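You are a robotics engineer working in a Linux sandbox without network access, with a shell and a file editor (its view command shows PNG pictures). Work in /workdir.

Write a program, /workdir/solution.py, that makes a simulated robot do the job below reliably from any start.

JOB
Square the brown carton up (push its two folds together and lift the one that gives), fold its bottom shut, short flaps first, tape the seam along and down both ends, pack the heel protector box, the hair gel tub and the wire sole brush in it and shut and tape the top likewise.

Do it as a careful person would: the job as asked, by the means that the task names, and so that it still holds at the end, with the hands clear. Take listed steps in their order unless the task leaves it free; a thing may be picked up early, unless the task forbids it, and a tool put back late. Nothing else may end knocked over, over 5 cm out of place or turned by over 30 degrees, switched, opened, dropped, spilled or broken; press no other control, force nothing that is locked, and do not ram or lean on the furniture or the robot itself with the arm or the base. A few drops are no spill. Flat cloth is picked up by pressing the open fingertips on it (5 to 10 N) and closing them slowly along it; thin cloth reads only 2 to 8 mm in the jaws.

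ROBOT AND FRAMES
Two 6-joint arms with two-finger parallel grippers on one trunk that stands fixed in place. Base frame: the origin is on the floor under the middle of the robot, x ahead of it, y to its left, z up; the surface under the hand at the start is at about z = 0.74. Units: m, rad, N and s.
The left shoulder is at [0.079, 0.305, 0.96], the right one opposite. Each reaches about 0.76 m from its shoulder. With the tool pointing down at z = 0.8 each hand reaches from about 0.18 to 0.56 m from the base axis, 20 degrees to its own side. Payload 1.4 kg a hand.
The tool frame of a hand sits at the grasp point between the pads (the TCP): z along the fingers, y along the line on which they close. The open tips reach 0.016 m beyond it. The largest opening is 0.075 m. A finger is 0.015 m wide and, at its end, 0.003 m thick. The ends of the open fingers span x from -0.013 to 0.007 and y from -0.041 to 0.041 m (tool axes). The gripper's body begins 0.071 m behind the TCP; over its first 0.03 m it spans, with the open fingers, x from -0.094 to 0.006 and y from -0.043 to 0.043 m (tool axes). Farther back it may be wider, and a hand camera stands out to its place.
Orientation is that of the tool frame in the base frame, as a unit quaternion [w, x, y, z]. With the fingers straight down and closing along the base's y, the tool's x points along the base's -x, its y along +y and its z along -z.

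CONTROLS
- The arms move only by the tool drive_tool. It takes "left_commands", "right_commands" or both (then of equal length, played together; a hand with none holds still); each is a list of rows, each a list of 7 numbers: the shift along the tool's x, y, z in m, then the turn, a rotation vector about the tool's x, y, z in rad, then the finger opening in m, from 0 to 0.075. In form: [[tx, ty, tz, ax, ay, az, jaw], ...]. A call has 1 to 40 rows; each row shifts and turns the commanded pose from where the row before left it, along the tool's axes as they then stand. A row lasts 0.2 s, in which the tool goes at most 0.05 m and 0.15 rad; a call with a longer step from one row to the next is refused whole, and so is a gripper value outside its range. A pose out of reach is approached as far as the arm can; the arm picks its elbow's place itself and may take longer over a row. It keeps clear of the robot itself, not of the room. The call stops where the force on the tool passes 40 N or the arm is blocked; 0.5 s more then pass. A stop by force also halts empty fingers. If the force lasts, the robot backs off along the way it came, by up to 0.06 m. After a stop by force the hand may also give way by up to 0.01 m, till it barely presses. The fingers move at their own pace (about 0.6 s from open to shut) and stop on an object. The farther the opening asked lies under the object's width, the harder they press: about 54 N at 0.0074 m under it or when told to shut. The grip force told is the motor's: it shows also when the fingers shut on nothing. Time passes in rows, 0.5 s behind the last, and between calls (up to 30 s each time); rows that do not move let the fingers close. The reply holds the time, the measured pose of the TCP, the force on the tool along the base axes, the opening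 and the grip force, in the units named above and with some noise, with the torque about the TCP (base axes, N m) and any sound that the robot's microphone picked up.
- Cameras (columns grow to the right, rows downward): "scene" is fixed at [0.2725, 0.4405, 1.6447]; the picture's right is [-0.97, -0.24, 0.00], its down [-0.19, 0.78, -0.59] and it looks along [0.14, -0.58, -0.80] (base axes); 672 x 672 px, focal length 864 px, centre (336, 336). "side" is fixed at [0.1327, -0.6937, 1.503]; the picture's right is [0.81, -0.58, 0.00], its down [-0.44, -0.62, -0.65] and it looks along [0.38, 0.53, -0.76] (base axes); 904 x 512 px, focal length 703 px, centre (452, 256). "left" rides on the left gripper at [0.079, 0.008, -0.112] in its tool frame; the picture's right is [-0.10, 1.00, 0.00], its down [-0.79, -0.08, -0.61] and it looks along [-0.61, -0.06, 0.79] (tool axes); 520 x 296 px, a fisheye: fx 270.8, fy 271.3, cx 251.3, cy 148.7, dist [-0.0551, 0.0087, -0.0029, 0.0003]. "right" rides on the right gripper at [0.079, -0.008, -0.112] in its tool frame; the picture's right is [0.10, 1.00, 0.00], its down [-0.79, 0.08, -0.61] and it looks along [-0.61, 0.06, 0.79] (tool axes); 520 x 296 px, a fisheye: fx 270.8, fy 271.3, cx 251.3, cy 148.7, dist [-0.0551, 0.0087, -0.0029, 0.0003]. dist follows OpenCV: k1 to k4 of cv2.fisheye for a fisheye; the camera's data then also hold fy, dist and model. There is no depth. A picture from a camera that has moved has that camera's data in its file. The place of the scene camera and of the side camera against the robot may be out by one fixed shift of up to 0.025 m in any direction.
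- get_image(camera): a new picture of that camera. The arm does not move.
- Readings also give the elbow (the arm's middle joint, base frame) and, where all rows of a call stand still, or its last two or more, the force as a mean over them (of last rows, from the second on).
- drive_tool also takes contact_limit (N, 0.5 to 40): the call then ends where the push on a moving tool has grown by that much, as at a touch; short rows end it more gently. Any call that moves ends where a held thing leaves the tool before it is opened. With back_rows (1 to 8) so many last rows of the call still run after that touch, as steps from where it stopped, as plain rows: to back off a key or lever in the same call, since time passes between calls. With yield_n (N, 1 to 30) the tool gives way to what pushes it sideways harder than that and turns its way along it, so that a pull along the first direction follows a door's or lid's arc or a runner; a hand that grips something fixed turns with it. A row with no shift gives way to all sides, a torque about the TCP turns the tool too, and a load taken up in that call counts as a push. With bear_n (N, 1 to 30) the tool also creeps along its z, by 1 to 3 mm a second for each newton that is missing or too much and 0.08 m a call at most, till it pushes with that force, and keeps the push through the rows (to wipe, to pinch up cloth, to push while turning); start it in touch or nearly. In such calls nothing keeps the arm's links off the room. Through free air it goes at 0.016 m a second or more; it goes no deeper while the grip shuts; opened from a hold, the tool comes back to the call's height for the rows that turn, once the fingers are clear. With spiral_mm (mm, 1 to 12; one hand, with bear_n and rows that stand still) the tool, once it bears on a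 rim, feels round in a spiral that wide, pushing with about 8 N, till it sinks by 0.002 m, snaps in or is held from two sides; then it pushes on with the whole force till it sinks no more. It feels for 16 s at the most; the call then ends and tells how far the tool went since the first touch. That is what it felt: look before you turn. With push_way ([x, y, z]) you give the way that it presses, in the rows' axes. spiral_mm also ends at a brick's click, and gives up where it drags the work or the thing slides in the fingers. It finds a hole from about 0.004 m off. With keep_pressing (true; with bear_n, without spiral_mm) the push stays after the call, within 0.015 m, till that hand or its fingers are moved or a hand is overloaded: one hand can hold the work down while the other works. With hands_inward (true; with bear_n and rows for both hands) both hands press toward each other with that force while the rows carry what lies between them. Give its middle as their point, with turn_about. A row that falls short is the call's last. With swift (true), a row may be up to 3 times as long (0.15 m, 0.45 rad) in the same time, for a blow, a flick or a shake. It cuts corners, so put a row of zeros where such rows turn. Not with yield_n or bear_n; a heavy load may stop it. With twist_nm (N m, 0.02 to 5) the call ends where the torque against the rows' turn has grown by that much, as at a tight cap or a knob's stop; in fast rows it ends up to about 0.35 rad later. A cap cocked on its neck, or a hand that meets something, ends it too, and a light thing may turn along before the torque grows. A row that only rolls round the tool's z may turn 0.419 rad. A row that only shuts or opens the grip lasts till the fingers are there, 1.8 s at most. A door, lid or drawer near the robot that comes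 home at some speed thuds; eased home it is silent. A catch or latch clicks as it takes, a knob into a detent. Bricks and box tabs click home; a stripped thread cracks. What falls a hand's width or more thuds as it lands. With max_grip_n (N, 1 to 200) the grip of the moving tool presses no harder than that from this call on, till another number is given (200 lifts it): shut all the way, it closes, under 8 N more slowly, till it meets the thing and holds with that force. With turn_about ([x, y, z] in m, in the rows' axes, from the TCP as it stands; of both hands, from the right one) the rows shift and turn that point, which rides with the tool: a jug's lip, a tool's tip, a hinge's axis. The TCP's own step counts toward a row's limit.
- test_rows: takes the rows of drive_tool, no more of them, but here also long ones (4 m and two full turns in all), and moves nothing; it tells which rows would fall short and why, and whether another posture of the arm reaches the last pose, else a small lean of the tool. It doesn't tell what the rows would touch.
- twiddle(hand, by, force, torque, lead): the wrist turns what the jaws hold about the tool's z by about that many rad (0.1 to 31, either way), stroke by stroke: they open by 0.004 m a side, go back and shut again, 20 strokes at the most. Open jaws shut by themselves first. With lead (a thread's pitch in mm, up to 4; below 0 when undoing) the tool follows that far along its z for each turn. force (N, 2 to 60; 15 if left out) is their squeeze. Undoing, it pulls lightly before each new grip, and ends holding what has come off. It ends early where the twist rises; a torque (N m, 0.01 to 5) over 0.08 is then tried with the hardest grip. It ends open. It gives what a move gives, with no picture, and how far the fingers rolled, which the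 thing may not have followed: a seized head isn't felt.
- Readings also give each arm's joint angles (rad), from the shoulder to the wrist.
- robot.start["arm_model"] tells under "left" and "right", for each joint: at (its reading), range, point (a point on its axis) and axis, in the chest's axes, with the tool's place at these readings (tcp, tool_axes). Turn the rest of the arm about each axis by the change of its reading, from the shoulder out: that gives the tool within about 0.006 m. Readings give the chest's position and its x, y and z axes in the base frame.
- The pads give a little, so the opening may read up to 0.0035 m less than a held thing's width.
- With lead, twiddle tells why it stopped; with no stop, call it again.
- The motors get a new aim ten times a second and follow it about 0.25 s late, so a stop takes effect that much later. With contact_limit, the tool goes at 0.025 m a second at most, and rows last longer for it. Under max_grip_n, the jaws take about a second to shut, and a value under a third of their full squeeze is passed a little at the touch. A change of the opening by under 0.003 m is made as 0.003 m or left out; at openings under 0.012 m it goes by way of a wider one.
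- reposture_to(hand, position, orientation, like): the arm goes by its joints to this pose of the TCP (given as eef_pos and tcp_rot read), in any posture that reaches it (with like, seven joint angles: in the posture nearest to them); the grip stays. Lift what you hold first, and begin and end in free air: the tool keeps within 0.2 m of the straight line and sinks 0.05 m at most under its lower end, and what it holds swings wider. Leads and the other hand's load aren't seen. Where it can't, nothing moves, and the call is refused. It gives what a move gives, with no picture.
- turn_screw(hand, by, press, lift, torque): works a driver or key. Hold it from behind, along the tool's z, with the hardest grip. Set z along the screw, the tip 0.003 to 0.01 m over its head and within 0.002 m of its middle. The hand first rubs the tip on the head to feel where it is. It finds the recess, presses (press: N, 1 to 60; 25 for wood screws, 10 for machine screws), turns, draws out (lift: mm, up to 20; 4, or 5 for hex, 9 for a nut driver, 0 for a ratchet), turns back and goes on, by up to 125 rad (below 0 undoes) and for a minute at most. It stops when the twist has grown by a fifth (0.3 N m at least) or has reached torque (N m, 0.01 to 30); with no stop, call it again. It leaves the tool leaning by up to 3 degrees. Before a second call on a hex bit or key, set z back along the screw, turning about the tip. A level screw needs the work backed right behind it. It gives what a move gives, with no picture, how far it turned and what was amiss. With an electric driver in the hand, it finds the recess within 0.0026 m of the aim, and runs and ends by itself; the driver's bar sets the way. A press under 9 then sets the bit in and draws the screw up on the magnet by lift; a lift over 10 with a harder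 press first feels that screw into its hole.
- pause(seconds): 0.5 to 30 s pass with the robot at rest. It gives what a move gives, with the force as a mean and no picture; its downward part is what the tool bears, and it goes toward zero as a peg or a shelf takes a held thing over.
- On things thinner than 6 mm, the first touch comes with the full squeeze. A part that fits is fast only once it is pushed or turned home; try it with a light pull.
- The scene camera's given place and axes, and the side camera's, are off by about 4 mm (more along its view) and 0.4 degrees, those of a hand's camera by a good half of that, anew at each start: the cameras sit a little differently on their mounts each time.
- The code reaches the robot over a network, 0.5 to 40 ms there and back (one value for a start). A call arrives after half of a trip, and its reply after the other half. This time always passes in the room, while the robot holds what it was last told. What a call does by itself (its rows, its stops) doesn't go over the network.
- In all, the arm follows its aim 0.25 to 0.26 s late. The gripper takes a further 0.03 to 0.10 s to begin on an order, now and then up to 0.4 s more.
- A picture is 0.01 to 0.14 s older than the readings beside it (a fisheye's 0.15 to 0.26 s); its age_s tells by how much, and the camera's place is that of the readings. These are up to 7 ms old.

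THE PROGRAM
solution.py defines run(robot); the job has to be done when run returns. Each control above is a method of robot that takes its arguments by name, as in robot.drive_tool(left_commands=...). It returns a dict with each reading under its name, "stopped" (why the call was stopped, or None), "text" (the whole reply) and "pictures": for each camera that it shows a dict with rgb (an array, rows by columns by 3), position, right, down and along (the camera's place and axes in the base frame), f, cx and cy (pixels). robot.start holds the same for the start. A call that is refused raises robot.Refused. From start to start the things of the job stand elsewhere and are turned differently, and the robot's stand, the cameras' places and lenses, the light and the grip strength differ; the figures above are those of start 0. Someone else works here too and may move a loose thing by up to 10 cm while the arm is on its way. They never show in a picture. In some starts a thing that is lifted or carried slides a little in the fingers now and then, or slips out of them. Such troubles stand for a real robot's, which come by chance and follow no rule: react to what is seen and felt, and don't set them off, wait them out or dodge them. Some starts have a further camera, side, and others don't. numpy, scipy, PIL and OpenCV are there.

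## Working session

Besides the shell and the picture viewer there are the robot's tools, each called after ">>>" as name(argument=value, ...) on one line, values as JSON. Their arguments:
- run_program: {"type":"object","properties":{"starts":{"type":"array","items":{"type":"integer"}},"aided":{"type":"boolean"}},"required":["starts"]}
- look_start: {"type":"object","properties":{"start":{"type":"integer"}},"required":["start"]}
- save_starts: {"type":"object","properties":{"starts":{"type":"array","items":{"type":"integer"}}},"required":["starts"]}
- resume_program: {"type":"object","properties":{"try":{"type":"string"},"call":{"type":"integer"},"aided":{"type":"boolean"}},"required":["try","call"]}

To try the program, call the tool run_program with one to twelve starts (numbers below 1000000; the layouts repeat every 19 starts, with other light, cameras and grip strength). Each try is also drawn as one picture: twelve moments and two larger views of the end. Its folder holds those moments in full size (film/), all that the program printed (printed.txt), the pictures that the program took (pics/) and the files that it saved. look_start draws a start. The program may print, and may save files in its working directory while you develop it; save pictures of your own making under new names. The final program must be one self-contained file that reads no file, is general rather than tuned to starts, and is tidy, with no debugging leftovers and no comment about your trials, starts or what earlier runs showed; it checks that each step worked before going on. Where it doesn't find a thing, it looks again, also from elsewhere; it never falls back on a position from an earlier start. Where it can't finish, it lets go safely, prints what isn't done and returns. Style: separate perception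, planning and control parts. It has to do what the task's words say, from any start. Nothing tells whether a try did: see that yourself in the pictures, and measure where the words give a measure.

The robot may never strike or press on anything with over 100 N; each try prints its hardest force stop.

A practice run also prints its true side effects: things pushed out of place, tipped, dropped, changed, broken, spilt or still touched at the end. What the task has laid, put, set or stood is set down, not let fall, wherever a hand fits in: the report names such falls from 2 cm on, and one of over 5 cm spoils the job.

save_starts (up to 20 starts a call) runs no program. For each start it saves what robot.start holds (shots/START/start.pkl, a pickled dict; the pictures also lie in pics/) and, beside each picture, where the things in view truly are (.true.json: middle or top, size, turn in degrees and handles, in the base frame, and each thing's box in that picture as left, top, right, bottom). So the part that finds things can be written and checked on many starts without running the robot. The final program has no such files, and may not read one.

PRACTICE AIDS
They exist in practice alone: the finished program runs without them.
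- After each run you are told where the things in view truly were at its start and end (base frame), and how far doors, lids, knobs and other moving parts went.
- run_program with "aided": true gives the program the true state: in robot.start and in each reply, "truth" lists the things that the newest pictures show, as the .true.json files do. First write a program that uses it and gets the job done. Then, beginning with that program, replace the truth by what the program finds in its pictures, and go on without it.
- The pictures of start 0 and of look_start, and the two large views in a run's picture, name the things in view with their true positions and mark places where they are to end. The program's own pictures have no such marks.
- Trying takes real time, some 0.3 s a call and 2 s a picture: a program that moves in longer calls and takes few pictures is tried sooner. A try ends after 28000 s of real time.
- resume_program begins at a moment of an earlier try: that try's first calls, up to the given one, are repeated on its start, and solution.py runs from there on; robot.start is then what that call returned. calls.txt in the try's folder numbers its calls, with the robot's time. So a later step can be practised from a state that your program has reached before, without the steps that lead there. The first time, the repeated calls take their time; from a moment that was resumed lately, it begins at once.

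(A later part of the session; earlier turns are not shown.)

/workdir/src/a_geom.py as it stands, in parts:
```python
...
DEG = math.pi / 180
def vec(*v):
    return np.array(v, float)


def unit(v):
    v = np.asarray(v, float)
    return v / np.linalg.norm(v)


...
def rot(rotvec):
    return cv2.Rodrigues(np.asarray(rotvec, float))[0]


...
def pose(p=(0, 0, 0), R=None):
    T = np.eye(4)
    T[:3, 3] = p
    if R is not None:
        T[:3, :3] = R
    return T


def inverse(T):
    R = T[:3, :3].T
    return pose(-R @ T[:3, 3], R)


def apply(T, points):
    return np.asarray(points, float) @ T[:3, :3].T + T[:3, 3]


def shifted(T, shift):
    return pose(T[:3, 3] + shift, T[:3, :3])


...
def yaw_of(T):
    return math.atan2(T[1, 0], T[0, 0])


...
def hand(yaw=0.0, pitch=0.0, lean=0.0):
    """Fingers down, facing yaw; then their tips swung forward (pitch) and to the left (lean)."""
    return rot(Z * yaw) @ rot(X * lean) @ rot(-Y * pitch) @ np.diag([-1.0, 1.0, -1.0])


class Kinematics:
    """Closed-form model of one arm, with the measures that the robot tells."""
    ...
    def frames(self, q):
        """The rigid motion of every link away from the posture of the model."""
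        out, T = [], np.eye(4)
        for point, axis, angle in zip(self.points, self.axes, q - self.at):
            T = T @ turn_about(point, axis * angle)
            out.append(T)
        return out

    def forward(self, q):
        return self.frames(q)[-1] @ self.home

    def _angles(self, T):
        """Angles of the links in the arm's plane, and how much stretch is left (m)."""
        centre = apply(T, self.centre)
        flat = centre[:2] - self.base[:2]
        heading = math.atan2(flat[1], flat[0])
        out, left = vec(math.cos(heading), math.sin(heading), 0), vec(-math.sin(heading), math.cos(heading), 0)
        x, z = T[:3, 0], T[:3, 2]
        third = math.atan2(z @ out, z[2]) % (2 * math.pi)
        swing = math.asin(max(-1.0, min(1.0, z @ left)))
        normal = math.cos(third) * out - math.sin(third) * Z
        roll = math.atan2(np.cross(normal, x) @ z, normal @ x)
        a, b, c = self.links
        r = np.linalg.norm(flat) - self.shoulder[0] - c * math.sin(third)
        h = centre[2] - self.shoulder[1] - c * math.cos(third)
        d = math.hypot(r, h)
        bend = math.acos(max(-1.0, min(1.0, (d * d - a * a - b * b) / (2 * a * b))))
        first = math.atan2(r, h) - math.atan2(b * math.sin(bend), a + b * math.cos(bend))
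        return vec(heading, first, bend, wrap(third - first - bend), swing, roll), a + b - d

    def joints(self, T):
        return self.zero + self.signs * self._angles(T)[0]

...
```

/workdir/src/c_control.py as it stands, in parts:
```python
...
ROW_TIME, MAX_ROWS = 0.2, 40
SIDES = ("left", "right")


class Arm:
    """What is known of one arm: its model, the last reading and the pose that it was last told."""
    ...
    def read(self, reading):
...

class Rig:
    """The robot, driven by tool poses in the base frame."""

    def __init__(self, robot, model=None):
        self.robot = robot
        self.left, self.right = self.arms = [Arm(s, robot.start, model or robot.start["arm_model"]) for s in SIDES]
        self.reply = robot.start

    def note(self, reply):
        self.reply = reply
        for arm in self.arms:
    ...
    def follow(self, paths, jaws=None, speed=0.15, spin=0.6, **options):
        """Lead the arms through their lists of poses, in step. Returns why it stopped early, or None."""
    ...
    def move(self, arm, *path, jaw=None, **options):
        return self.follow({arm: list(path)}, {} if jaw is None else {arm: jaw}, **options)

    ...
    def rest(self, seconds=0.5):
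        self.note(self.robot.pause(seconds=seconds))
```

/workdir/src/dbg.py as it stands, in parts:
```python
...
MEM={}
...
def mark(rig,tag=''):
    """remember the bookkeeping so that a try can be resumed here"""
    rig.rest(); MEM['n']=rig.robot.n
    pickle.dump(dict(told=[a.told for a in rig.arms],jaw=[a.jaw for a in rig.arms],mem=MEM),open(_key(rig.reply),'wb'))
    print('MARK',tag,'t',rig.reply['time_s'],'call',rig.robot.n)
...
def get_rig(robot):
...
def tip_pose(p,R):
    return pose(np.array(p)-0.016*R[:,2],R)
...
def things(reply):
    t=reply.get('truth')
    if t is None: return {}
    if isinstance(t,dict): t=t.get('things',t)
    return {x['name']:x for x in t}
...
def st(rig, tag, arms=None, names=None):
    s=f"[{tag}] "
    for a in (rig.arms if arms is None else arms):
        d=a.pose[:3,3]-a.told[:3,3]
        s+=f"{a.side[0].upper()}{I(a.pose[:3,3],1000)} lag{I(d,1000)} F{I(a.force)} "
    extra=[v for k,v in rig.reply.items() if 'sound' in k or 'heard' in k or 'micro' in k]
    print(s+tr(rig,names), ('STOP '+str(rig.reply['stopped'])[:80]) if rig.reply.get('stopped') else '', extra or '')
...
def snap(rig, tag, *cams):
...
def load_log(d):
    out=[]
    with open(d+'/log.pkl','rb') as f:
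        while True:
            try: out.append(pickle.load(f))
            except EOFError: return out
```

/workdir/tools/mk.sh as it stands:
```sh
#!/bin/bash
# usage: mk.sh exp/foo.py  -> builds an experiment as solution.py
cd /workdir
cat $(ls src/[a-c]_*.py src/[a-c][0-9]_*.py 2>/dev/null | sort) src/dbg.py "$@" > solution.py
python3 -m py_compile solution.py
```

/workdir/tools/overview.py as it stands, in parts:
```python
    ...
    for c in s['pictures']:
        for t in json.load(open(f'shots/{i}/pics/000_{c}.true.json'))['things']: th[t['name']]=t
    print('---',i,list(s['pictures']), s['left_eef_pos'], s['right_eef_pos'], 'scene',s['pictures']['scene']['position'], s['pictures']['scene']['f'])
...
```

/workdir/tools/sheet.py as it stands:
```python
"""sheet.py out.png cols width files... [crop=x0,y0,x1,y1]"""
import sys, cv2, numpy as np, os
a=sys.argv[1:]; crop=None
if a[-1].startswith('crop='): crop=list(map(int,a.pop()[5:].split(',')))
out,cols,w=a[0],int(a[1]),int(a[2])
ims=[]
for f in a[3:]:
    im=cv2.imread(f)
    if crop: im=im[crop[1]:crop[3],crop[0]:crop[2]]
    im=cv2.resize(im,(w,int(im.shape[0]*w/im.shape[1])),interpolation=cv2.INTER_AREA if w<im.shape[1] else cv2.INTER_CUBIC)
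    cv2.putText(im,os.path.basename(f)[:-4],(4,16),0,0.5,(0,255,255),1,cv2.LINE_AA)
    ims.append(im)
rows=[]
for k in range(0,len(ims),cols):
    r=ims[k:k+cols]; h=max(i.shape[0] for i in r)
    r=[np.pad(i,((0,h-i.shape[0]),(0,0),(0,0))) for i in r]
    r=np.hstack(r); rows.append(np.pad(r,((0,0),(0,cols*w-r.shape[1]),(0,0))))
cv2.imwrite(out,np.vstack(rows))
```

```bash
cd /workdir; cat > tools/lib.py <<'E'
import glob as _g
for _f in sorted(_g.glob('/workdir/src/[a-d]*_*.py'))+['/workdir/src/dbg.py']:
    exec(compile(open(_f).read(),_f,'exec'))
def start(i): return pickle.load(open(f'/workdir/shots/{i}/start.pkl','rb'))
_s=start(0)
KIN={s:Kinematics(_s['arm_model'][s],np.array(_s['chest position'])) for s in SIDES}
E
python3 - <<'E'
s=open('src/a_geom.py').read()
s=s.replace('''    def _angles(self, T):''','''    def jacobian(self, q, point):
        """Six columns: how a point on the tool shifts (top) and the tool turns (bottom) with each joint."""
        columns = []
        for T, on_axis, axis in zip(self.frames(q), self.points, self.axes):
            axis = T[:3, :3] @ axis
            columns.append(np.r_[np.cross(axis, point - apply(T, on_axis)), axis])
        return np.array(columns).T

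    def _angles(self, T):''')
open('src/a_geom.py','w').write(s)
E
cat > tmp/t.py <<'E'
exec(open('tools/lib.py').read())
log=load_log('runs/007_start15')[1::2]
for s in SIDES:
    k=KIN[s]; D=[];T=[]
    for e in log:
        e=e[s]; q=e['q']; dq=k.joints(e['told'])-q
        tau=-k.jacobian(q,e['pose'][:3,3]).T@np.r_[e['F'],e['M']]
        D.append(dq);T.append(tau)
    D=np.array(D);T=np.array(T)
    for j in range(6):
        A=np.c_[D[:,j],np.ones(len(D))]; c=np.linalg.lstsq(A,T[:,j],rcond=None)[0]
        print(s,j,'k %.1f off %.2f res %.3f'%(c[0],c[1],np.std(A@c-T[:,j])),'range dq',D[:,j].min().round(3),D[:,j].max().round(3))
E
python3 tmp/t.py
```

```text
left 0 k 80.9 off -0.20 res 0.265 range dq -0.017 0.061
left 1 k 65.5 off 0.61 res 0.569 range dq 0.012 0.076
left 2 k 78.2 off -0.09 res 0.347 range dq -0.015 0.032
left 3 k 10.7 off -0.05 res 0.248 range dq -0.065 0.092
left 4 k 9.5 off 0.03 res 0.318 range dq 0.027 0.157
left 5 k 4.3 off -0.08 res 0.066 range dq -0.029 0.019
right 0 k 71.9 off -0.00 res 0.406 range dq -0.019 0.033
right 1 k 51.5 off 1.19 res 0.603 range dq 0.019 0.084
right 2 k 69.5 off 0.28 res 0.686 range dq 0.002 0.044
right 3 k 17.3 off 0.39 res 0.502 range dq -0.126 0.013
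right 4 k 9.3 off 0.01 res 0.111 range dq 0.012 0.144
right 5 k 8.9 off -0.02 res 0.038 range dq -0.045 -0.001
```

```bash
cd /workdir; python3 - <<'E'
s=open('src/c_control.py').read()
s=s.replace('''SIDES = ("left", "right")
''','''SIDES = ("left", "right")
STIFFNESS = vec(80, 80, 80, 10, 10, 10)  # N m per rad, from the shoulder to the wrist
FINGERTIP = vec(0, 0, 0.016)
''')
s=s.replace('''

class Rig:''','''
    def loaded(self, T, force, point=FINGERTIP):
        """The pose to tell so that the soft arm stands at T while its point pushes with that force."""
        q = self.kin.joints(T)
        torque = self.kin.jacobian(q, apply(T, point))[:3].T @ force
        return self.kin.forward(q + torque / STIFFNESS) @ inverse(self.kin.forward(q)) @ T


class Rig:''')
open('src/c_control.py','w').write(s)
E
cat > exp/e2.py <<'E'
def run(robot):
    rig=get_rig(robot); L,R=rig.arms
    C=MEM['C']; yaw=yaw_of(C)+90*DEG; U=C[:3,0]
    RL=hand(yaw,10*DEG,-35*DEG); RR=hand(yaw,10*DEG,30*DEG)
    l=lambda u,z: tip_pose(apply(C,[u,0,z]),RL)
    r=lambda u,z: tip_pose(apply(C,[u,0,z]),RR)
    for h in (0.004,0.006,0.008,0.010,0.012):
        rig.follow({L:[l(-.108,-.002)],R:[r(.24,h)]},speed=0.05)
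        for k in range(3):
            rig.move(R,shifted(R.told,r(.238,h)[:3,3]-R.pose[:3,3]))
        rig.move(R,shifted(R.told,-U*0.012),speed=0.02)
        rig.move(L,l(-.095,-.002))
        a,b=L.pose.copy(),R.pose.copy()
        for F in (10,20):
            rig.follow({L:[L.loaded(a,U*F-Z*2)],R:[R.loaded(b,-U*F+Z*0.5)]},speed=0.04,spin=0.2); st(rig,f'h{h} F{F}')
            if np.linalg.norm(L.pose[:3,3]-R.pose[:3,3])<0.325: break
        else: continue
        break
    snap(rig,'d','scene','left','right','side')
E
tools/mk.sh exp/e2.py
```

```text
(no output)
```

>>> resume_program(try="004_start15", call=5, aided=true)

```text
start 15: the program ran to its end; ended at 60 s after 44 calls; force stops 0; side effects: carton is still touched; carton right is still touched; carton back is still touched; picture: runs/008_start15/film.png
truly, at the start (base frame, m): brown carton middle [0.442, -0.12, 0.742], turned -86.0 degrees; heel protector box middle [0.568, 0.175, 0.764], turned 72.0 degrees; brown carton inside top [0.4, -0.123, 0.808], turned -86.0 degrees; hair gel tub middle [0.475, 0.141, 0.766], turned 69.0 degrees; wire sole brush middle [0.416, 0.207, 0.761], turned 66.0 degrees; brown carton left bottom flap middle [0.362, -0.09, 0.748], turned to 0.0 degrees (shut 90.0, open 0.0); brown carton front bottom flap middle [0.361, -0.125, 0.742], turned to 0.0 degrees (shut 90.0, open 0.0); brown carton left wall middle [0.44, -0.085, 0.748], turned to 2.0 degrees (shut 90.0, open 0.0); goods board middle [0.492, 0.177, 0.744], turned 69.0 degrees; brown carton back bottom flap middle [0.369, -0.255, 0.75], turned to 0.0 degrees (shut 90.0, open 0.0); brown carton right bottom flap middle [0.375, -0.29, 0.744], turned to -0.0 degrees (shut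 90.0, open 0.0); brown carton back wall middle [0.45, -0.25, 0.75], turned to 178.0 degrees (shut 90.0, open 0.0); brown carton left top flap middle [0.517, -0.08, 0.748], turned to 0.0 degrees (shut 90.0, open 0.0); brown carton front top flap middle [0.523, -0.115, 0.742], turned to 0.0 degrees (shut 90.0, open 0.0); brown carton right wall middle [0.452, -0.285, 0.744], turned to 2.0 degrees (shut 90.0, open 0.0); brown carton back top flap middle [0.531, -0.245, 0.75], turned to 0.0 degrees (shut 90.0, open 0.0)
truly, at the end (base frame, m): brown carton middle [0.433, -0.117, 0.742], turned -93.0 degrees; heel protector box middle [0.568, 0.175, 0.764], turned 72.0 degrees; brown carton inside top [0.391, -0.115, 0.808], turned -93.0 degrees; hair gel tub middle [0.475, 0.141, 0.766], turned 69.0 degrees; wire sole brush middle [0.416, 0.207, 0.761], turned 66.0 degrees; brown carton left wall middle [0.435, -0.081, 0.749], turned to 3.2 degrees (shut 90.0, open 0.0); brown carton right wall middle [0.426, -0.282, 0.745], turned to 3.2 degrees (shut 90.0, open 0.0); brown carton left top flap middle [0.512, -0.085, 0.749], turned to 0.0 degrees (shut 90.0, open 0.0); brown carton left bottom flap middle [0.357, -0.078, 0.749], turned to 0.0 degrees (shut 90.0, open 0.0); brown carton back wall middle [0.427, -0.246, 0.753], turned to 176.8 degrees (shut 90.0, open 0.0); brown carton back top flap middle [0.509, -0.25, 0.753], turned to 0.0 degrees (shut 90.0, open 0.0); brown carton right bottom flap middle [0.348, -0.278, 0.745], turned to 0.1 degrees (shut 90.0, open 0.0); brown carton front top flap middle [0.514, -0.12, 0.742], turned to 0.2 degrees (shut 90.0, open 0.0); brown carton front bottom flap middle [0.352, -0.113, 0.742], turned to 0.1 degrees (shut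 90.0, open 0.0); red tape gun middle [0.48, -0.496, 0.769], turned 6.0 degrees; brown carton back bottom flap middle [0.346, -0.243, 0.753], turned to 0.0 degrees (shut 90.0, open 0.0)
truly, parts that move: brown carton left bottom flap turns from 90 (shut) to 0 (open) degrees: 0 at the start, 0 to 0 on the way, 0 at the end; brown carton front bottom flap turns from 90 (shut) to 0 (open) degrees: 0 at the start, 0 to 0.1 on the way, 0.1 at the end; brown carton left wall turns from 90 (shut) to 0 (open) degrees: 2 at the start, 2 to 3.2 on the way, 3.2 at the end; brown carton back bottom flap turns from 90 (shut) to 0 (open) degrees: 0 at the start, 0 to 0 on the way, 0 at the end; brown carton right bottom flap turns from 90 (shut) to 0 (open) degrees: -0 at the start, -0 to 0.1 on the way, 0.1 at the end; brown carton back wall turns from 90 (shut) to 0 (open) degrees: 178 at the start, 176.8 to 178 on the way, 176.8 at the end; brown carton left top flap turns from 90 (shut) to 0 (open) degrees: 0 at the start, 0 to 0 on the way, 0 at the end; brown carton front top flap turns from 90 (shut) to 0 (open) degrees: 0 at the start, 0 to 0.2 on the way, 0.2 at the end
resume at [ 6.1     0.4312  0.005   0.7539  0.4571 -0.3729  0.7548] nearest 0.00043588989435408023
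[h0.004 F10] L(434 -11 756) lag(1 38 -22) F(-0 8 2) R(455 -350 758) lag(16 -46 -13) F(-0 -8 1) C[0.442 -0.115 0.742] y-86 t0|W 2 2|b 0 -0 0 0|t 0 -0 0 0  
[h0.004 F20] L(434 -14 758) lag(5 77 -59) F(2 16 -0) R(453 -346 759) lag(31 -85 -31) F(3 -20 -1) C[0.442 -0.115 0.742] y-87 t0|W 2 2|b 0 -0 0 0|t 0 -0 0 0  
[h0.006 F10] L(435 -15 756) lag(1 37 -23) F(-2 9 2) R(453 -353 756) lag(16 -46 -13) F(-5 -4 0) C[0.435 -0.118 0.742] y-91 t0|W 2 2|b 0 -0 0 ?|t 0 0 0 0  
[h0.006 F20] L(435 -17 758) lag(6 77 -60) F(-1 16 2) R(454 -350 758) lag(34 -85 -30) F(2 -16 0) C[0.435 -0.118 0.743] y-91 t0|W 2 2|b 0 -0 0 ?|t 0 0 0 0  
[h0.008 F10] L(433 -14 757) lag(1 37 -23) F(3 7 -1) R(455 -353 760) lag(17 -46 -12) F(0 -9 1) C[0.432 -0.118 0.742] y-92 t0|W 2 2|b 0 -0 0 ?|t 0 0 0 0  
[h0.008 F20] L(434 -17 758) lag(5 76 -59) F(-3 18 2) R(455 -350 760) lag(33 -85 -31) F(-4 -15 1) C[0.432 -0.118 0.742] y-92 t0|W 2 2|b 0 -0 0 ?|t 0 0 0 0  
[h0.01 F10] L(434 -12 756) lag(1 37 -23) F(2 9 3) R(452 -351 761) lag(16 -46 -12) F(5 -12 -0) C[0.433 -0.116 0.742] y-92 t0|W 2 2|b 0 0 0 ?|t 0 0 0 0  
[h0.01 F20] L(435 -15 758) lag(5 77 -60) F(-2 20 2) R(452 -348 761) lag(33 -85 -31) F(6 -22 -0) C[0.433 -0.116 0.742] y-92 t0|W 2 2|b 0 0 0 ?|t 0 0 0 0  
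[h0.012 F10] L(436 -13 756) lag(2 37 -23) F(1 8 3) R(454 -352 763) lag(16 -45 -12) F(3 -10 -0) C[0.433 -0.117 0.742] y-93 t0|W 2 2|b 0 0 0 ?|t 0 0 0 0  
[h0.012 F20] L(436 -16 758) lag(6 76 -59) F(-0 17 1) R(454 -349 764) lag(33 -85 -30) F(2 -19 0) C[0.433 -0.117 0.742] y-93 t0|W 3 3|b 0 0 0 ?|t 0 0 0 0
```

```bash
cd /workdir; cat > exp/e2.py <<'E'
def run(robot):
    rig=get_rig(robot); L,R=rig.arms
    log=load_log('/workdir/runs/008_start15')
    L.told=log[-1]['left']['told']; R.told=log[-1]['right']['told']; L.jaw=R.jaw=0
    a,b=log[-3]['left']['pose'],log[-3]['right']['pose']
    U=unit(b[:3,3]-a[:3,3]); U[2]=0
    snap(rig,'c','left','right')
    for F in (22,24,26,28,30,32):
        rig.follow({L:[L.loaded(a,U*F-Z*3)],R:[R.loaded(b,-U*F+Z*1.5)]},speed=0.04,spin=0.2); st(rig,f'F{F}')
        print(things(rig.reply)['brown carton left wall']['now'])
        if np.linalg.norm(L.pose[:3,3]-R.pose[:3,3])<0.32: break
    snap(rig,'d','scene','left','right','side')
E
tools/mk.sh exp/e2.py; tail -6 runs/008_start15/calls.txt
```

```text
44 57.5 s drive_tool
45 59.7 s drive_tool
46 59.7 s get_image
47 59.8 s get_image
48 59.8 s get_image
49 59.9 s get_image
```

>>> resume_program(try="008_start15", call=45, aided=true)

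```text
start 15: the program ran to its end; ended at 66 s after 12 calls; force stops 0; side effects: carton is still touched; carton right is still touched; carton back is still touched; picture: runs/009_start15/film.png
truly, at the start (base frame, m): brown carton middle [0.442, -0.12, 0.742], turned -86.0 degrees; heel protector box middle [0.568, 0.175, 0.764], turned 72.0 degrees; brown carton inside top [0.4, -0.123, 0.808], turned -86.0 degrees; hair gel tub middle [0.475, 0.141, 0.766], turned 69.0 degrees; wire sole brush middle [0.416, 0.207, 0.761], turned 66.0 degrees; brown carton left bottom flap middle [0.362, -0.09, 0.748], turned to 0.0 degrees (shut 90.0, open 0.0); brown carton front bottom flap middle [0.361, -0.125, 0.742], turned to 0.0 degrees (shut 90.0, open 0.0); brown carton left wall middle [0.44, -0.085, 0.748], turned to 2.0 degrees (shut 90.0, open 0.0); goods board middle [0.492, 0.177, 0.744], turned 69.0 degrees; brown carton back bottom flap middle [0.369, -0.255, 0.75], turned to 0.0 degrees (shut 90.0, open 0.0); brown carton right bottom flap middle [0.375, -0.29, 0.744], turned to -0.0 degrees (shut 90.0, open 0.0); brown carton back wall middle [0.45, -0.25, 0.75], turned to 178.0 degrees (shut 90.0, open 0.0); brown carton left top flap middle [0.517, -0.08, 0.748], turned to 0.0 degrees (shut 90.0, open 0.0); brown carton front top flap middle [0.523, -0.115, 0.742], turned to 0.0 degrees (shut 90.0, open 0.0); brown carton right wall middle [0.452, -0.285, 0.744], turned to 2.0 degrees (shut 90.0, open 0.0); brown carton back top flap middle [0.531, -0.245, 0.75], turned to 0.0 degrees (shut 90.0, open 0.0)
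truly, at the end (base frame, m): brown carton middle [0.435, -0.116, 0.742], turned -91.0 degrees; heel protector box middle [0.568, 0.175, 0.764], turned 72.0 degrees; brown carton inside top [0.393, -0.115, 0.808], turned -91.0 degrees; hair gel tub middle [0.475, 0.141, 0.766], turned 69.0 degrees; wire sole brush middle [0.416, 0.207, 0.761], turned 66.0 degrees; brown carton left wall middle [0.436, -0.081, 0.752], turned to 5.7 degrees (shut 90.0, open 0.0); brown carton right wall middle [0.432, -0.281, 0.748], turned to 5.7 degrees (shut 90.0, open 0.0); brown carton left top flap middle [0.514, -0.082, 0.752], turned to 0.0 degrees (shut 90.0, open 0.0); brown carton left bottom flap middle [0.359, -0.079, 0.752], turned to 0.0 degrees (shut 90.0, open 0.0); brown carton back wall middle [0.433, -0.246, 0.759], turned to 174.3 degrees (shut 90.0, open 0.0); brown carton back top flap middle [0.514, -0.247, 0.759], turned to 0.0 degrees (shut 90.0, open 0.0); brown carton right bottom flap middle [0.355, -0.279, 0.748], turned to 0.1 degrees (shut 90.0, open 0.0); brown carton front top flap middle [0.517, -0.118, 0.742], turned to 0.2 degrees (shut 90.0, open 0.0); brown carton front bottom flap middle [0.354, -0.115, 0.742], turned to 0.1 degrees (shut 90.0, open 0.0); red tape gun middle [0.48, -0.496, 0.769], turned 6.0 degrees; brown carton back bottom flap middle [0.351, -0.244, 0.759], turned to 0.0 degrees (shut 90.0, open 0.0)
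truly, parts that move: brown carton left bottom flap turns from 90 (shut) to 0 (open) degrees: 0 at the start, 0 to 0 on the way, 0 at the end; brown carton front bottom flap turns from 90 (shut) to 0 (open) degrees: 0 at the start, 0 to 0.1 on the way, 0.1 at the end; brown carton left wall turns from 90 (shut) to 0 (open) degrees: 2 at the start, 2 to 5.7 on the way, 5.7 at the end; brown carton back bottom flap turns from 90 (shut) to 0 (open) degrees: 0 at the start, 0 to 0 on the way, 0 at the end; brown carton right bottom flap turns from 90 (shut) to 0 (open) degrees: -0 at the start, -0 to 0.1 on the way, 0.1 at the end; brown carton back wall turns from 90 (shut) to 0 (open) degrees: 178 at the start, 174.3 to 178 on the way, 174.3 at the end; brown carton left top flap turns from 90 (shut) to 0 (open) degrees: 0 at the start, 0 to 0 on the way, 0 at the end; brown carton front top flap turns from 90 (shut) to 0 (open) degrees: 0 at the start, 0 to 0.2 on the way, 0.2 at the end
resume at [59.7     0.4362 -0.0159  0.758   0.4544 -0.3489  0.7644] nearest 0.11248164294674932
[F22] L(436 -16 758) lag(11 81 -60) F(-0 20 2) R(455 -348 765) lag(33 -93 -37) F(-1 -19 0) C[0.433 -0.117 0.742] y-93 t0|W 3 3|b 0 0 0 ?|t 0 0 0 0  
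3.4
[F24] L(436 -16 759) lag(14 88 -68) F(0 21 1) R(456 -347 767) lag(37 -100 -39) F(0 -23 -1) C[0.434 -0.116 0.742] y-92 t0|W 4 4|b 0 0 0 ?|t 0 0 0 0  
4.1
[F26] L(436 -17 759) lag(16 95 -75) F(0 22 3) R(455 -345 768) lag(39 -105 -42) F(-4 -20 2) C[0.435 -0.116 0.742] y-91 t0|W 5 5|b 0 0 0 ?|t 0 0 0 0  
4.8
[F28] L(436 -18 758) lag(19 102 -84) F(-5 27 4) R(455 -345 768) lag(42 -113 -47) F(0 -26 2) C[0.435 -0.116 0.742] y-91 t0|W 5 5|b 0 0 0 ?|t 0 0 0 0  
4.8
[F30] L(436 -18 760) lag(22 108 -91) F(-5 28 0) R(455 -344 769) lag(45 -119 -51) F(3 -28 1) C[0.435 -0.116 0.742] y-91 t0|W 5 5|b 0 0 0 ?|t 0 0 0 0  
4.9
[F32] L(436 -18 759) lag(25 115 -99) F(-4 31 1) R(455 -344 771) lag(47 -125 -55) F(3 -31 1) C[0.435 -0.116 0.742] y-91 t0|W 6 6|b 0 0 0 ?|t 0 0 0 0  
5.7
```

```bash
cd /workdir; cat > exp/e2.py <<'E'
def run(robot):
    rig=get_rig(robot); L,R=rig.arms
    log=load_log('/workdir/runs/008_start15')
    L.told=log[-1]['left']['told']; R.told=log[-1]['right']['told']; L.jaw=R.jaw=0
    a,b=log[-3]['left']['pose'],log[-3]['right']['pose']
    U=unit(b[:3,3]-a[:3,3]); U[2]=0
    def at(th): return shifted(b,0.13*(U*(math.cos(th*DEG)-1)+Z*(math.sin(th*DEG)-0.035)))
    a2=tip_pose(apply(a,FINGERTIP),hand(0,10*DEG,-55*DEG))
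    for th,F in ((8,20),(14,14),(20,8),(30,5),(45,3),(60,2),(75,2),(90,1),(100,1),(110,1)):
        g=math.atan2(0.13*math.sin(th*DEG),0.2+0.13*math.cos(th*DEG))
        d=U*math.cos(g)+Z*math.sin(g)
        rig.follow({L:[L.loaded(a if th<40 else a2,U*F-Z*3)],R:[R.loaded(at(th),-d*F)]},speed=0.05,spin=0.2); st(rig,f'th{th}')
        if th in (20,60,110): snap(rig,f'th{th}','scene','right','left')
    mark(rig)
    rig.move(R,shifted(R.told,U*0.08+Z*0.03),speed=0.05); st(rig,'free')
    for k in range(3):
        rig.rest(4); print(things(rig.reply)['brown carton left wall']['now'])
    snap(rig,'d','scene','side')
E
tools/mk.sh exp/e2.py
```

```text
(no output)
```

>>> resume_program(try="008_start15", call=45, aided=true)

```text
start 15: the program ran to its end; ended at 90 s after 26 calls; force stops 0; side effects: none; picture: runs/010_start15/film.png
truly, at the start (base frame, m): brown carton middle [0.442, -0.12, 0.742], turned -86.0 degrees; heel protector box middle [0.568, 0.175, 0.764], turned 72.0 degrees; brown carton inside top [0.4, -0.123, 0.808], turned -86.0 degrees; hair gel tub middle [0.475, 0.141, 0.766], turned 69.0 degrees; wire sole brush middle [0.416, 0.207, 0.761], turned 66.0 degrees; brown carton left bottom flap middle [0.362, -0.09, 0.748], turned to 0.0 degrees (shut 90.0, open 0.0); brown carton front bottom flap middle [0.361, -0.125, 0.742], turned to 0.0 degrees (shut 90.0, open 0.0); brown carton left wall middle [0.44, -0.085, 0.748], turned to 2.0 degrees (shut 90.0, open 0.0); goods board middle [0.492, 0.177, 0.744], turned 69.0 degrees; brown carton back bottom flap middle [0.369, -0.255, 0.75], turned to 0.0 degrees (shut 90.0, open 0.0); brown carton right bottom flap middle [0.375, -0.29, 0.744], turned to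 -0.0 degrees (shut 90.0, open 0.0); brown carton back wall middle [0.45, -0.25, 0.75], turned to 178.0 degrees (shut 90.0, open 0.0); brown carton left top flap middle [0.517, -0.08, 0.748], turned to 0.0 degrees (shut 90.0, open 0.0); brown carton front top flap middle [0.523, -0.115, 0.742], turned to 0.0 degrees (shut 90.0, open 0.0); brown carton right wall middle [0.452, -0.285, 0.744], turned to 2.0 degrees (shut 90.0, open 0.0); brown carton back top flap middle [0.531, -0.245, 0.75], turned to 0.0 degrees (shut 90.0, open 0.0)
truly, at the end (base frame, m): brown carton middle [0.414, -0.111, 0.742], turned -86.0 degrees; heel protector box middle [0.568, 0.175, 0.764], turned 72.0 degrees; brown carton inside top [0.372, -0.114, 0.808], turned -86.0 degrees; hair gel tub middle [0.475, 0.141, 0.766], turned 69.0 degrees; wire sole brush middle [0.416, 0.207, 0.761], turned 66.0 degrees; brown carton left wall middle [0.41, -0.05, 0.796], turned to 52.2 degrees (shut 90.0, open 0.0); brown carton left top flap middle [0.487, -0.044, 0.796], turned to 0.0 degrees (shut 90.0, open 0.0); brown carton back wall middle [0.42, -0.191, 0.848], turned to 127.8 degrees (shut 90.0, open 0.0); brown carton back top flap middle [0.501, -0.185, 0.848], turned to 0.0 degrees (shut 90.0, open 0.0); brown carton right wall middle [0.425, -0.252, 0.794], turned to 52.2 degrees (shut 90.0, open 0.0); brown carton right top flap middle [0.502, -0.247, 0.794], turned to 0.0 degrees (shut 90.0, open 0.0); brown carton left bottom flap middle [0.333, -0.055, 0.796], turned to 0.0 degrees (shut 90.0, open 0.0); brown carton back bottom flap middle [0.339, -0.197, 0.848], turned to 0.0 degrees (shut 90.0, open 0.0); brown carton right bottom flap middle [0.347, -0.258, 0.794], turned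 to 0.1 degrees (shut 90.0, open 0.0); brown carton front bottom flap middle [0.333, -0.117, 0.742], turned to 0.3 degrees (shut 90.0, open 0.0); goods board middle [0.492, 0.177, 0.744], turned 69.0 degrees
truly, parts that move: brown carton left bottom flap turns from 90 (shut) to 0 (open) degrees: 0 at the start, 0 to 0 on the way, 0 at the end; brown carton front bottom flap turns from 90 (shut) to 0 (open) degrees: 0 at the start, 0 to 0.3 on the way, 0.3 at the end; brown carton left wall turns from 90 (shut) to 0 (open) degrees: 2 at the start, 2 to 105.7 on the way, 52.2 at the end; brown carton back bottom flap turns from 90 (shut) to 0 (open) degrees: 0 at the start, 0 to 0 on the way, 0 at the end; brown carton right bottom flap turns from 90 (shut) to 0 (open) degrees: -0 at the start, -0 to 0.1 on the way, 0.1 at the end; brown carton back wall turns from 90 (shut) to 0 (open) degrees: 178 at the start, 74.3 to 178 on the way, 127.8 at the end; brown carton left top flap turns from 90 (shut) to 0 (open) degrees: 0 at the start, 0 to 0 on the way, 0 at the end; brown carton front top flap turns from 90 (shut) to 0 (open) degrees: 0 at the start, 0 to 0.2 on the way, 0.2 at the end
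resume at [59.7     0.4362 -0.0159  0.758   0.4544 -0.3489  0.7644] nearest 0.11248164294674932
[th8] L(436 -15 758) lag(9 74 -53) F(-0 17 2) R(454 -349 770) lag(31 -84 -32) F(2 -19 -0) C[0.433 -0.117 0.742] y-93 t0|W 6 6|b 0 0 0 0|t 0 ? 0 0  
[th14] L(436 -14 757) lag(6 51 -31) F(3 11 3) R(452 -349 782) lag(19 -61 -22) F(-1 -13 -1) C[0.432 -0.117 0.742] y-93 t0|W 11 11|b 0 0 0 0|t 0 ? 0 0  
[th20] L(436 -12 756) lag(5 26 -10) F(3 5 1) R(453 -348 795) lag(11 -37 -12) F(2 -9 -1) C[0.434 -0.116 0.745] y-92 t2|W 12 12|b 0 0 0 0|t 0 ? 0 0  
[th30] L(436 -11 756) lag(6 14 -1) F(0 4 4) R(456 -346 814) lag(10 -30 -10) F(-4 -4 1) C[0.435 -0.115 0.753] y-92 t6|W 9 9|b 0 0 0 0|t 0 ? ? 0  
[th45] L(437 -2 750) lag(8 6 8) F(-1 4 5) R(459 -334 843) lag(11 -28 -5) F(-4 -5 0) C[0.436 -0.109 0.762] y-91 t12|W 9 9|b 0 0 0 0|t 0 ? ? 0  
[th60] L(439 2 750) lag(10 8 10) F(-1 7 4) R(462 -322 864) lag(14 -38 -5) F(-3 -7 0) C[0.439 -0.104 0.769] y-91 t15|W 9 9|b 0 0 0 0|t 0 ? ? 0  
[th75] L(439 2 751) lag(10 8 10) F(-0 6 4) R(456 -271 874) lag(10 -18 -7) F(8 -4 1) C[0.42 -0.109 0.742] y-87 t0|W 64 64|b 0 0 0 0|t 0 ? ? 0  
[th90] L(439 2 750) lag(10 5 13) F(-0 4 5) R(452 -234 886) lag(6 -11 0) F(-4 -2 -0) C[0.415 -0.11 0.743] y-86 t0|W 82 82|b 0 0 0 0|t 0 ? ? 0  
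[th100] L(439 2 750) lag(10 5 13) F(-1 4 6) R(450 -208 888) lag(5 -7 5) F(2 -1 4) C[0.415 -0.11 0.743] y-86 t1|W 94 94|b 0 0 0 0|t 0 ? ? 0  
[th110] L(439 2 750) lag(10 5 13) F(-2 5 5) R(449 -182 884) lag(5 -3 7) F(6 -2 4) C[0.415 -0.11 0.743] y-86 t1|W 106 106|b 0 0 0 0|t 0 ? ? 0  
MARK  t 73.8 call 20
[free] L(439 2 750) lag(9 5 13) F(-1 5 5) R(448 -259 909) lag(-0 1 2) F(-7 2 -1) C[0.414 -0.111 0.742] y-86 t0|W 52 52|b 0 0 0 0|t 0 0 ? 0  
52.2
52.2
52.2
```

```bash
cd /workdir; cat > exp/e2.py <<'E'
def W(rig): return things(rig.reply)['brown carton left wall']['now']
def run(robot):
    rig=get_rig(robot); L,R=rig.arms
    b=R.pose.copy(); U=vec(0.07,-1,0)
    def at(th): return shifted(b,0.13*(U*(math.cos(th*DEG)-math.cos(106*DEG))+Z*(math.sin(th*DEG)-math.sin(106*DEG))))
    def rad(th): return U*math.cos(th*DEG)+Z*math.sin(th*DEG)
    def tan(th): return -U*math.sin(th*DEG)+Z*math.cos(th*DEG)
    rig.move(R,R.loaded(b,-rad(106)*5+tan(106)*1.5))
    rig.move(L,shifted(L.pose,vec(0,0.07,0.03)),shifted(L.pose,vec(-0.05,0.2,0.12)),speed=0.1); st(rig,'left away')
    for th in (120,135,145):
        rig.move(R,R.loaded(at(th),-rad(th)*4+tan(th)*1.5),speed=0.05); st(rig,f'th{th}',[R])
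    mark(rig)
    snap(rig,'d','scene','side')
    rig.move(R,*[shifted(at(th),Z*0.01) for th in (130,110,90,70)],shifted(at(70),Z*0.06),speed=0.08); st(rig,'free',[R])
    for k in range(2):
        rig.rest(4); print(W(rig))
    snap(rig,'e','scene','side')
E
tools/mk.sh exp/e2.py; sed -n '63,66p' runs/010_start15/calls.txt
```

```text
63 72.8 s get_image
64 72.8 s get_image
65 73.8 s pause
66 76.2 s drive_tool
```

>>> resume_program(try="010_start15", call=65, aided=true)

```text
start 15: the program ran to its end; ended at 96 s after 13 calls; force stops 0; side effects: none; picture: runs/011_start15/film.png
truly, at the start (base frame, m): brown carton middle [0.442, -0.12, 0.742], turned -86.0 degrees; heel protector box middle [0.568, 0.175, 0.764], turned 72.0 degrees; brown carton inside top [0.4, -0.123, 0.808], turned -86.0 degrees; hair gel tub middle [0.475, 0.141, 0.766], turned 69.0 degrees; wire sole brush middle [0.416, 0.207, 0.761], turned 66.0 degrees; brown carton left bottom flap middle [0.362, -0.09, 0.748], turned to 0.0 degrees (shut 90.0, open 0.0); brown carton front bottom flap middle [0.361, -0.125, 0.742], turned to 0.0 degrees (shut 90.0, open 0.0); brown carton left wall middle [0.44, -0.085, 0.748], turned to 2.0 degrees (shut 90.0, open 0.0); goods board middle [0.492, 0.177, 0.744], turned 69.0 degrees; brown carton back bottom flap middle [0.369, -0.255, 0.75], turned to 0.0 degrees (shut 90.0, open 0.0); brown carton right bottom flap middle [0.375, -0.29, 0.744], turned to -0.0 degrees (shut 90.0, open 0.0); brown carton back wall middle [0.45, -0.25, 0.75], turned to 178.0 degrees (shut 90.0, open 0.0); brown carton left top flap middle [0.517, -0.08, 0.748], turned to 0.0 degrees (shut 90.0, open 0.0); brown carton front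 top flap middle [0.523, -0.115, 0.742], turned to 0.0 degrees (shut 90.0, open 0.0); brown carton right wall middle [0.452, -0.285, 0.744], turned to 2.0 degrees (shut 90.0, open 0.0); brown carton back top flap middle [0.531, -0.245, 0.75], turned to 0.0 degrees (shut 90.0, open 0.0)
truly, at the end (base frame, m): brown carton middle [0.413, -0.108, 0.742], turned -86.0 degrees; heel protector box middle [0.568, 0.175, 0.764], turned 72.0 degrees; brown carton inside top [0.371, -0.111, 0.808], turned -86.0 degrees; hair gel tub middle [0.479, 0.206, 0.774], turned 96.0 degrees; wire sole brush middle [0.416, 0.207, 0.761], turned 66.0 degrees; brown carton right wall middle [0.421, -0.213, 0.808], turned to 86.4 degrees (shut 90.0, open 0.0); brown carton right top flap middle [0.498, -0.207, 0.808], turned to 0.0 degrees (shut 90.0, open 0.0); brown carton back wall middle [0.413, -0.116, 0.875], turned to 93.6 degrees (shut 90.0, open 0.0); goods board middle [0.492, 0.177, 0.744], turned 69.0 degrees; brown carton back top flap middle [0.495, -0.109, 0.875], turned to 0.0 degrees (shut 90.0, open 0.0); brown carton right bottom flap middle [0.344, -0.219, 0.808], turned to 0.1 degrees (shut 90.0, open 0.0); brown carton back bottom flap middle [0.332, -0.122, 0.875], turned to 0.0 degrees (shut 90.0, open 0.0); brown carton left wall middle [0.405, -0.01, 0.809], turned to 86.4 degrees (shut 90.0, open 0.0); brown carton left top flap middle [0.482, -0.004, 0.809], turned to 0.0 degrees (shut 90.0, open 0.0); brown carton left bottom flap middle [0.328, -0.016, 0.809], turned to 0.0 degrees (shut 90.0, open 0.0); brown carton front bottom flap middle [0.332, -0.114, 0.742], turned to 0.3 degrees (shut 90.0, open 0.0)
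truly, parts that move: brown carton left bottom flap turns from 90 (shut) to 0 (open) degrees: 0 at the start, 0 to 0 on the way, 0 at the end; brown carton front bottom flap turns from 90 (shut) to 0 (open) degrees: 0 at the start, 0 to 0.3 on the way, 0.3 at the end; brown carton left wall turns from 90 (shut) to 0 (open) degrees: 2 at the start, 2 to 135 on the way, 86.4 at the end; brown carton back bottom flap turns from 90 (shut) to 0 (open) degrees: 0 at the start, 0 to 0 on the way, 0 at the end; brown carton right bottom flap turns from 90 (shut) to 0 (open) degrees: -0 at the start, -0 to 0.1 on the way, 0.1 at the end; brown carton back wall turns from 90 (shut) to 0 (open) degrees: 178 at the start, 45 to 178 on the way, 93.6 at the end; brown carton left top flap turns from 90 (shut) to 0 (open) degrees: 0 at the start, 0 to 0 on the way, 0 at the end; brown carton front top flap turns from 90 (shut) to 0 (open) degrees: 0 at the start, 0 to 0.2 on the way, 0.2 at the end
resume at [73.8     0.439   0.0022  0.7503  0.4485 -0.1821  0.8838] nearest 0.0002828427124745917
[left away] L(389 202 868) lag(0 -0 -2) F(2 0 -3) R(448 -182 883) lag(6 7 16) F(2 -1 6) C[0.414 -0.111 0.742] y-86 t0|W 105 105|b 0 0 0 0|t 0 ? 0 0  
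[th120] R(447 -154 872) lag(6 8 16) F(-1 0 4) C[0.414 -0.111 0.742] y-86 t0|W 119 119|b 0 0 0 0|t 0 ? 0 0  
[th135] R(446 -129 852) lag(7 12 17) F(-6 1 4) C[0.414 -0.112 0.742] y-86 t0|W 135 135|b 0 0 0 0|t 0 ? 0 0  
[th145] R(445 -124 850) lag(7 4 33) F(-4 -4 12) C[0.414 -0.112 0.742] y-86 t0|W 135 135|b 0 0 0 0|t 0 ? 0 0  
MARK  t 82.6 call 26
[free] R(454 -261 937) lag(-0 1 -4) F(-1 0 -2) C[0.413 -0.108 0.742] y-86 t0|W 86 86|b 0 0 ? 0|t 0 0 0 0  
86.4
86.4
```

```bash
cd /workdir/runs; python3 ../tools/sheet.py /workdir/tmp/s.png 2 672 011_start15/s001*.png 011_start15/s003*.png 010_start15/s002*.png 010_start15/s005*.png
```

```text
(no output)
```

View /workdir/tmp/s.png

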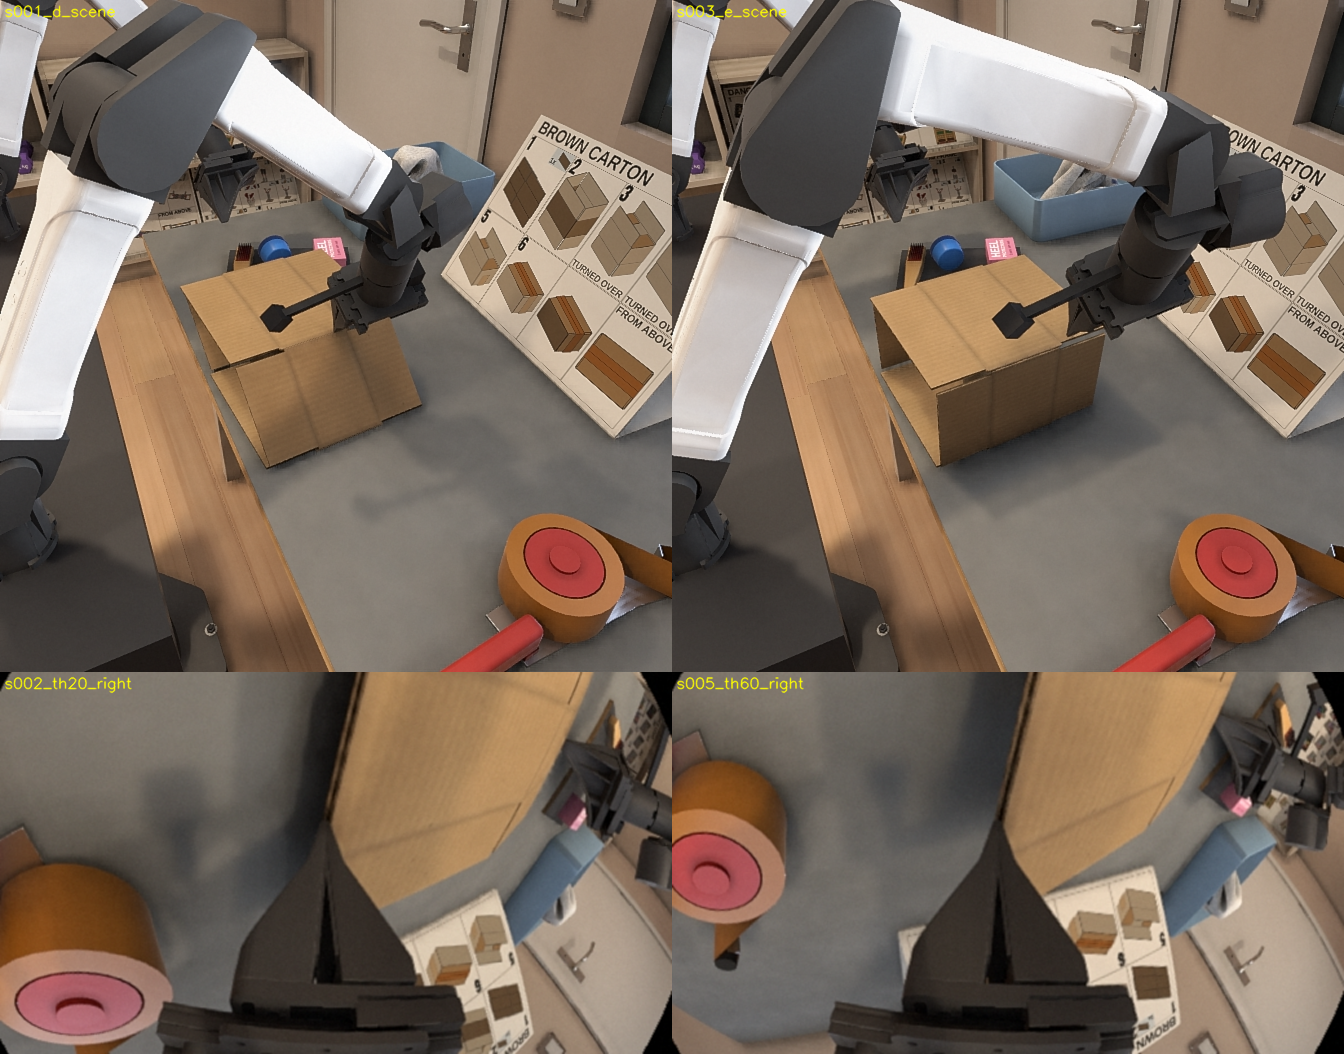

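```bash
cd /workdir; cat > src/b0_camera.py <<'E'


# =============================================================================
# Perception
# =============================================================================

class View:
    """One picture with the camera that took it."""

    def __init__(self, picture, name=""):
        self.name = name
        self.rgb = np.ascontiguousarray(picture["rgb"])
        self.height, self.width = self.rgb.shape[:2]
        turn = np.column_stack([picture["right"], picture["down"], picture["along"]])
        self.pose = pose(picture["position"], Rotation.from_matrix(turn).as_matrix())
        self.focal = vec(picture["f"], picture.get("fy", picture["f"]))
        self.centre = vec(picture["cx"], picture["cy"]) - 0.5
        self.dist = np.array(picture["dist"]) if picture.get("model") == "fisheye" else None

    @property
    def place(self):
        return self.pose[:3, 3]

    def _bent(self, angle):
        a2 = angle * angle
        k = self.dist
        return angle * (1 + a2 * (k[0] + a2 * (k[1] + a2 * (k[2] + a2 * k[3]))))

    def project(self, points):
        p = (np.asarray(points, float) - self.place) @ self.pose[:3, :3]
        if self.dist is None:
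            return p[..., :2] / np.maximum(p[..., 2:], 1e-6) * self.focal + self.centre
        r = np.maximum(np.linalg.norm(p[..., :2], axis=-1, keepdims=True), 1e-9)
        angle = np.minimum(np.arctan2(r, p[..., 2:]), 1.7)
        return p[..., :2] / r * self._bent(angle) * self.focal + self.centre

    def rays(self, pixels):
        d = (np.asarray(pixels, float) - self.centre) / self.focal
        if self.dist is None:
            p = np.concatenate([d, np.ones_like(d[..., :1])], -1)
            p /= np.linalg.norm(p, axis=-1, keepdims=True)
        else:
            r = np.maximum(np.linalg.norm(d, axis=-1, keepdims=True), 1e-9)
            angle = r.copy()
            for _ in range(8):
                angle = angle + (r - self._bent(angle))
            p = np.concatenate([d / r * np.sin(angle), np.cos(angle)], -1)
        return p @ self.pose[:3, :3].T

    def on_level(self, pixels, z):
        """Where the pixels' rays meet the level plane at that height."""
        d = self.rays(pixels)
        return self.place + d * ((z - self.place[2]) / np.minimum(d[..., 2:], -1e-6))

    def inside(self, pixels, border=0):
        return ((pixels[..., 0] >= border) & (pixels[..., 0] <= self.width - 1 - border)
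                & (pixels[..., 1] >= border) & (pixels[..., 1] <= self.height - 1 - border))

    def sample(self, image, points):
        """The image's values at a two-dimensional array of points in space."""
        pixels = np.clip(self.project(points), -9, 4000).astype(np.float32)
        return cv2.remap(image, pixels[..., 0], pixels[..., 1], cv2.INTER_LINEAR)
E
cat > tmp/t.py <<'E'
exec(open('tools/lib.py').read())
def truth(i):
    th={}
    for c in ('scene','side','left','right'):
        for t in json.load(open(f'shots/{i}/pics/000_{c}.true.json'))['things']: th[t['name']]=t
    return th
s=start(16); v=View(s['pictures']['scene']); th=truth(16)
g=th['red tape gun']; print(g)
G=pose([*g['centre'][:2],0],rot(Z*g['yaw']*DEG))
out=[]
for z in (0.742,0.793):
    xs=np.arange(-0.19,0.19,0.0003); ys=np.arange(0.085,-0.085,-0.0003)
    P=np.stack([*np.meshgrid(xs,ys),np.full((len(ys),len(xs)),z)],-1)
    im=v.sample(v.rgb,apply(G,P))[:,:,::-1].copy()
    for x in np.arange(-0.18,0.19,0.02):
        u=int((x+0.19)/0.0003); cv2.line(im,(u,0),(u,2000),(255,255,255) if abs(x)>1e-6 else (0,255,0),1); cv2.putText(im,f'{x*1000:.0f}',(u+2,12),0,0.4,(0,255,255),1)
    for y in np.arange(-0.08,0.081,0.02):
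        u=int((0.085-y)/0.0003); cv2.line(im,(0,u),(2000,u),(255,255,255) if abs(y)>1e-6 else (0,255,0),1); cv2.putText(im,f'{y*1000:.0f}',(2,u-2),0,0.4,(0,255,255),1)
    out.append(im)
cv2.imwrite('tmp/s.png',np.vstack(out))
print(apply(inverse(G),g['handles']))
E
python3 tmp/t.py
```

```text
{'name': 'red tape gun', 'centre': [0.549, -0.496, 0.769], 'size': [0.307, 0.125, 0.058], 'yaw': 7.0, 'tilt': 0, 'foot_top_z': [0.74, 0.798], 'handles': [[0.458, -0.525, 0.769]], 'box': [26, 71, 114, 236]}
[[-0.0939 -0.0177  0.769 ]]
```

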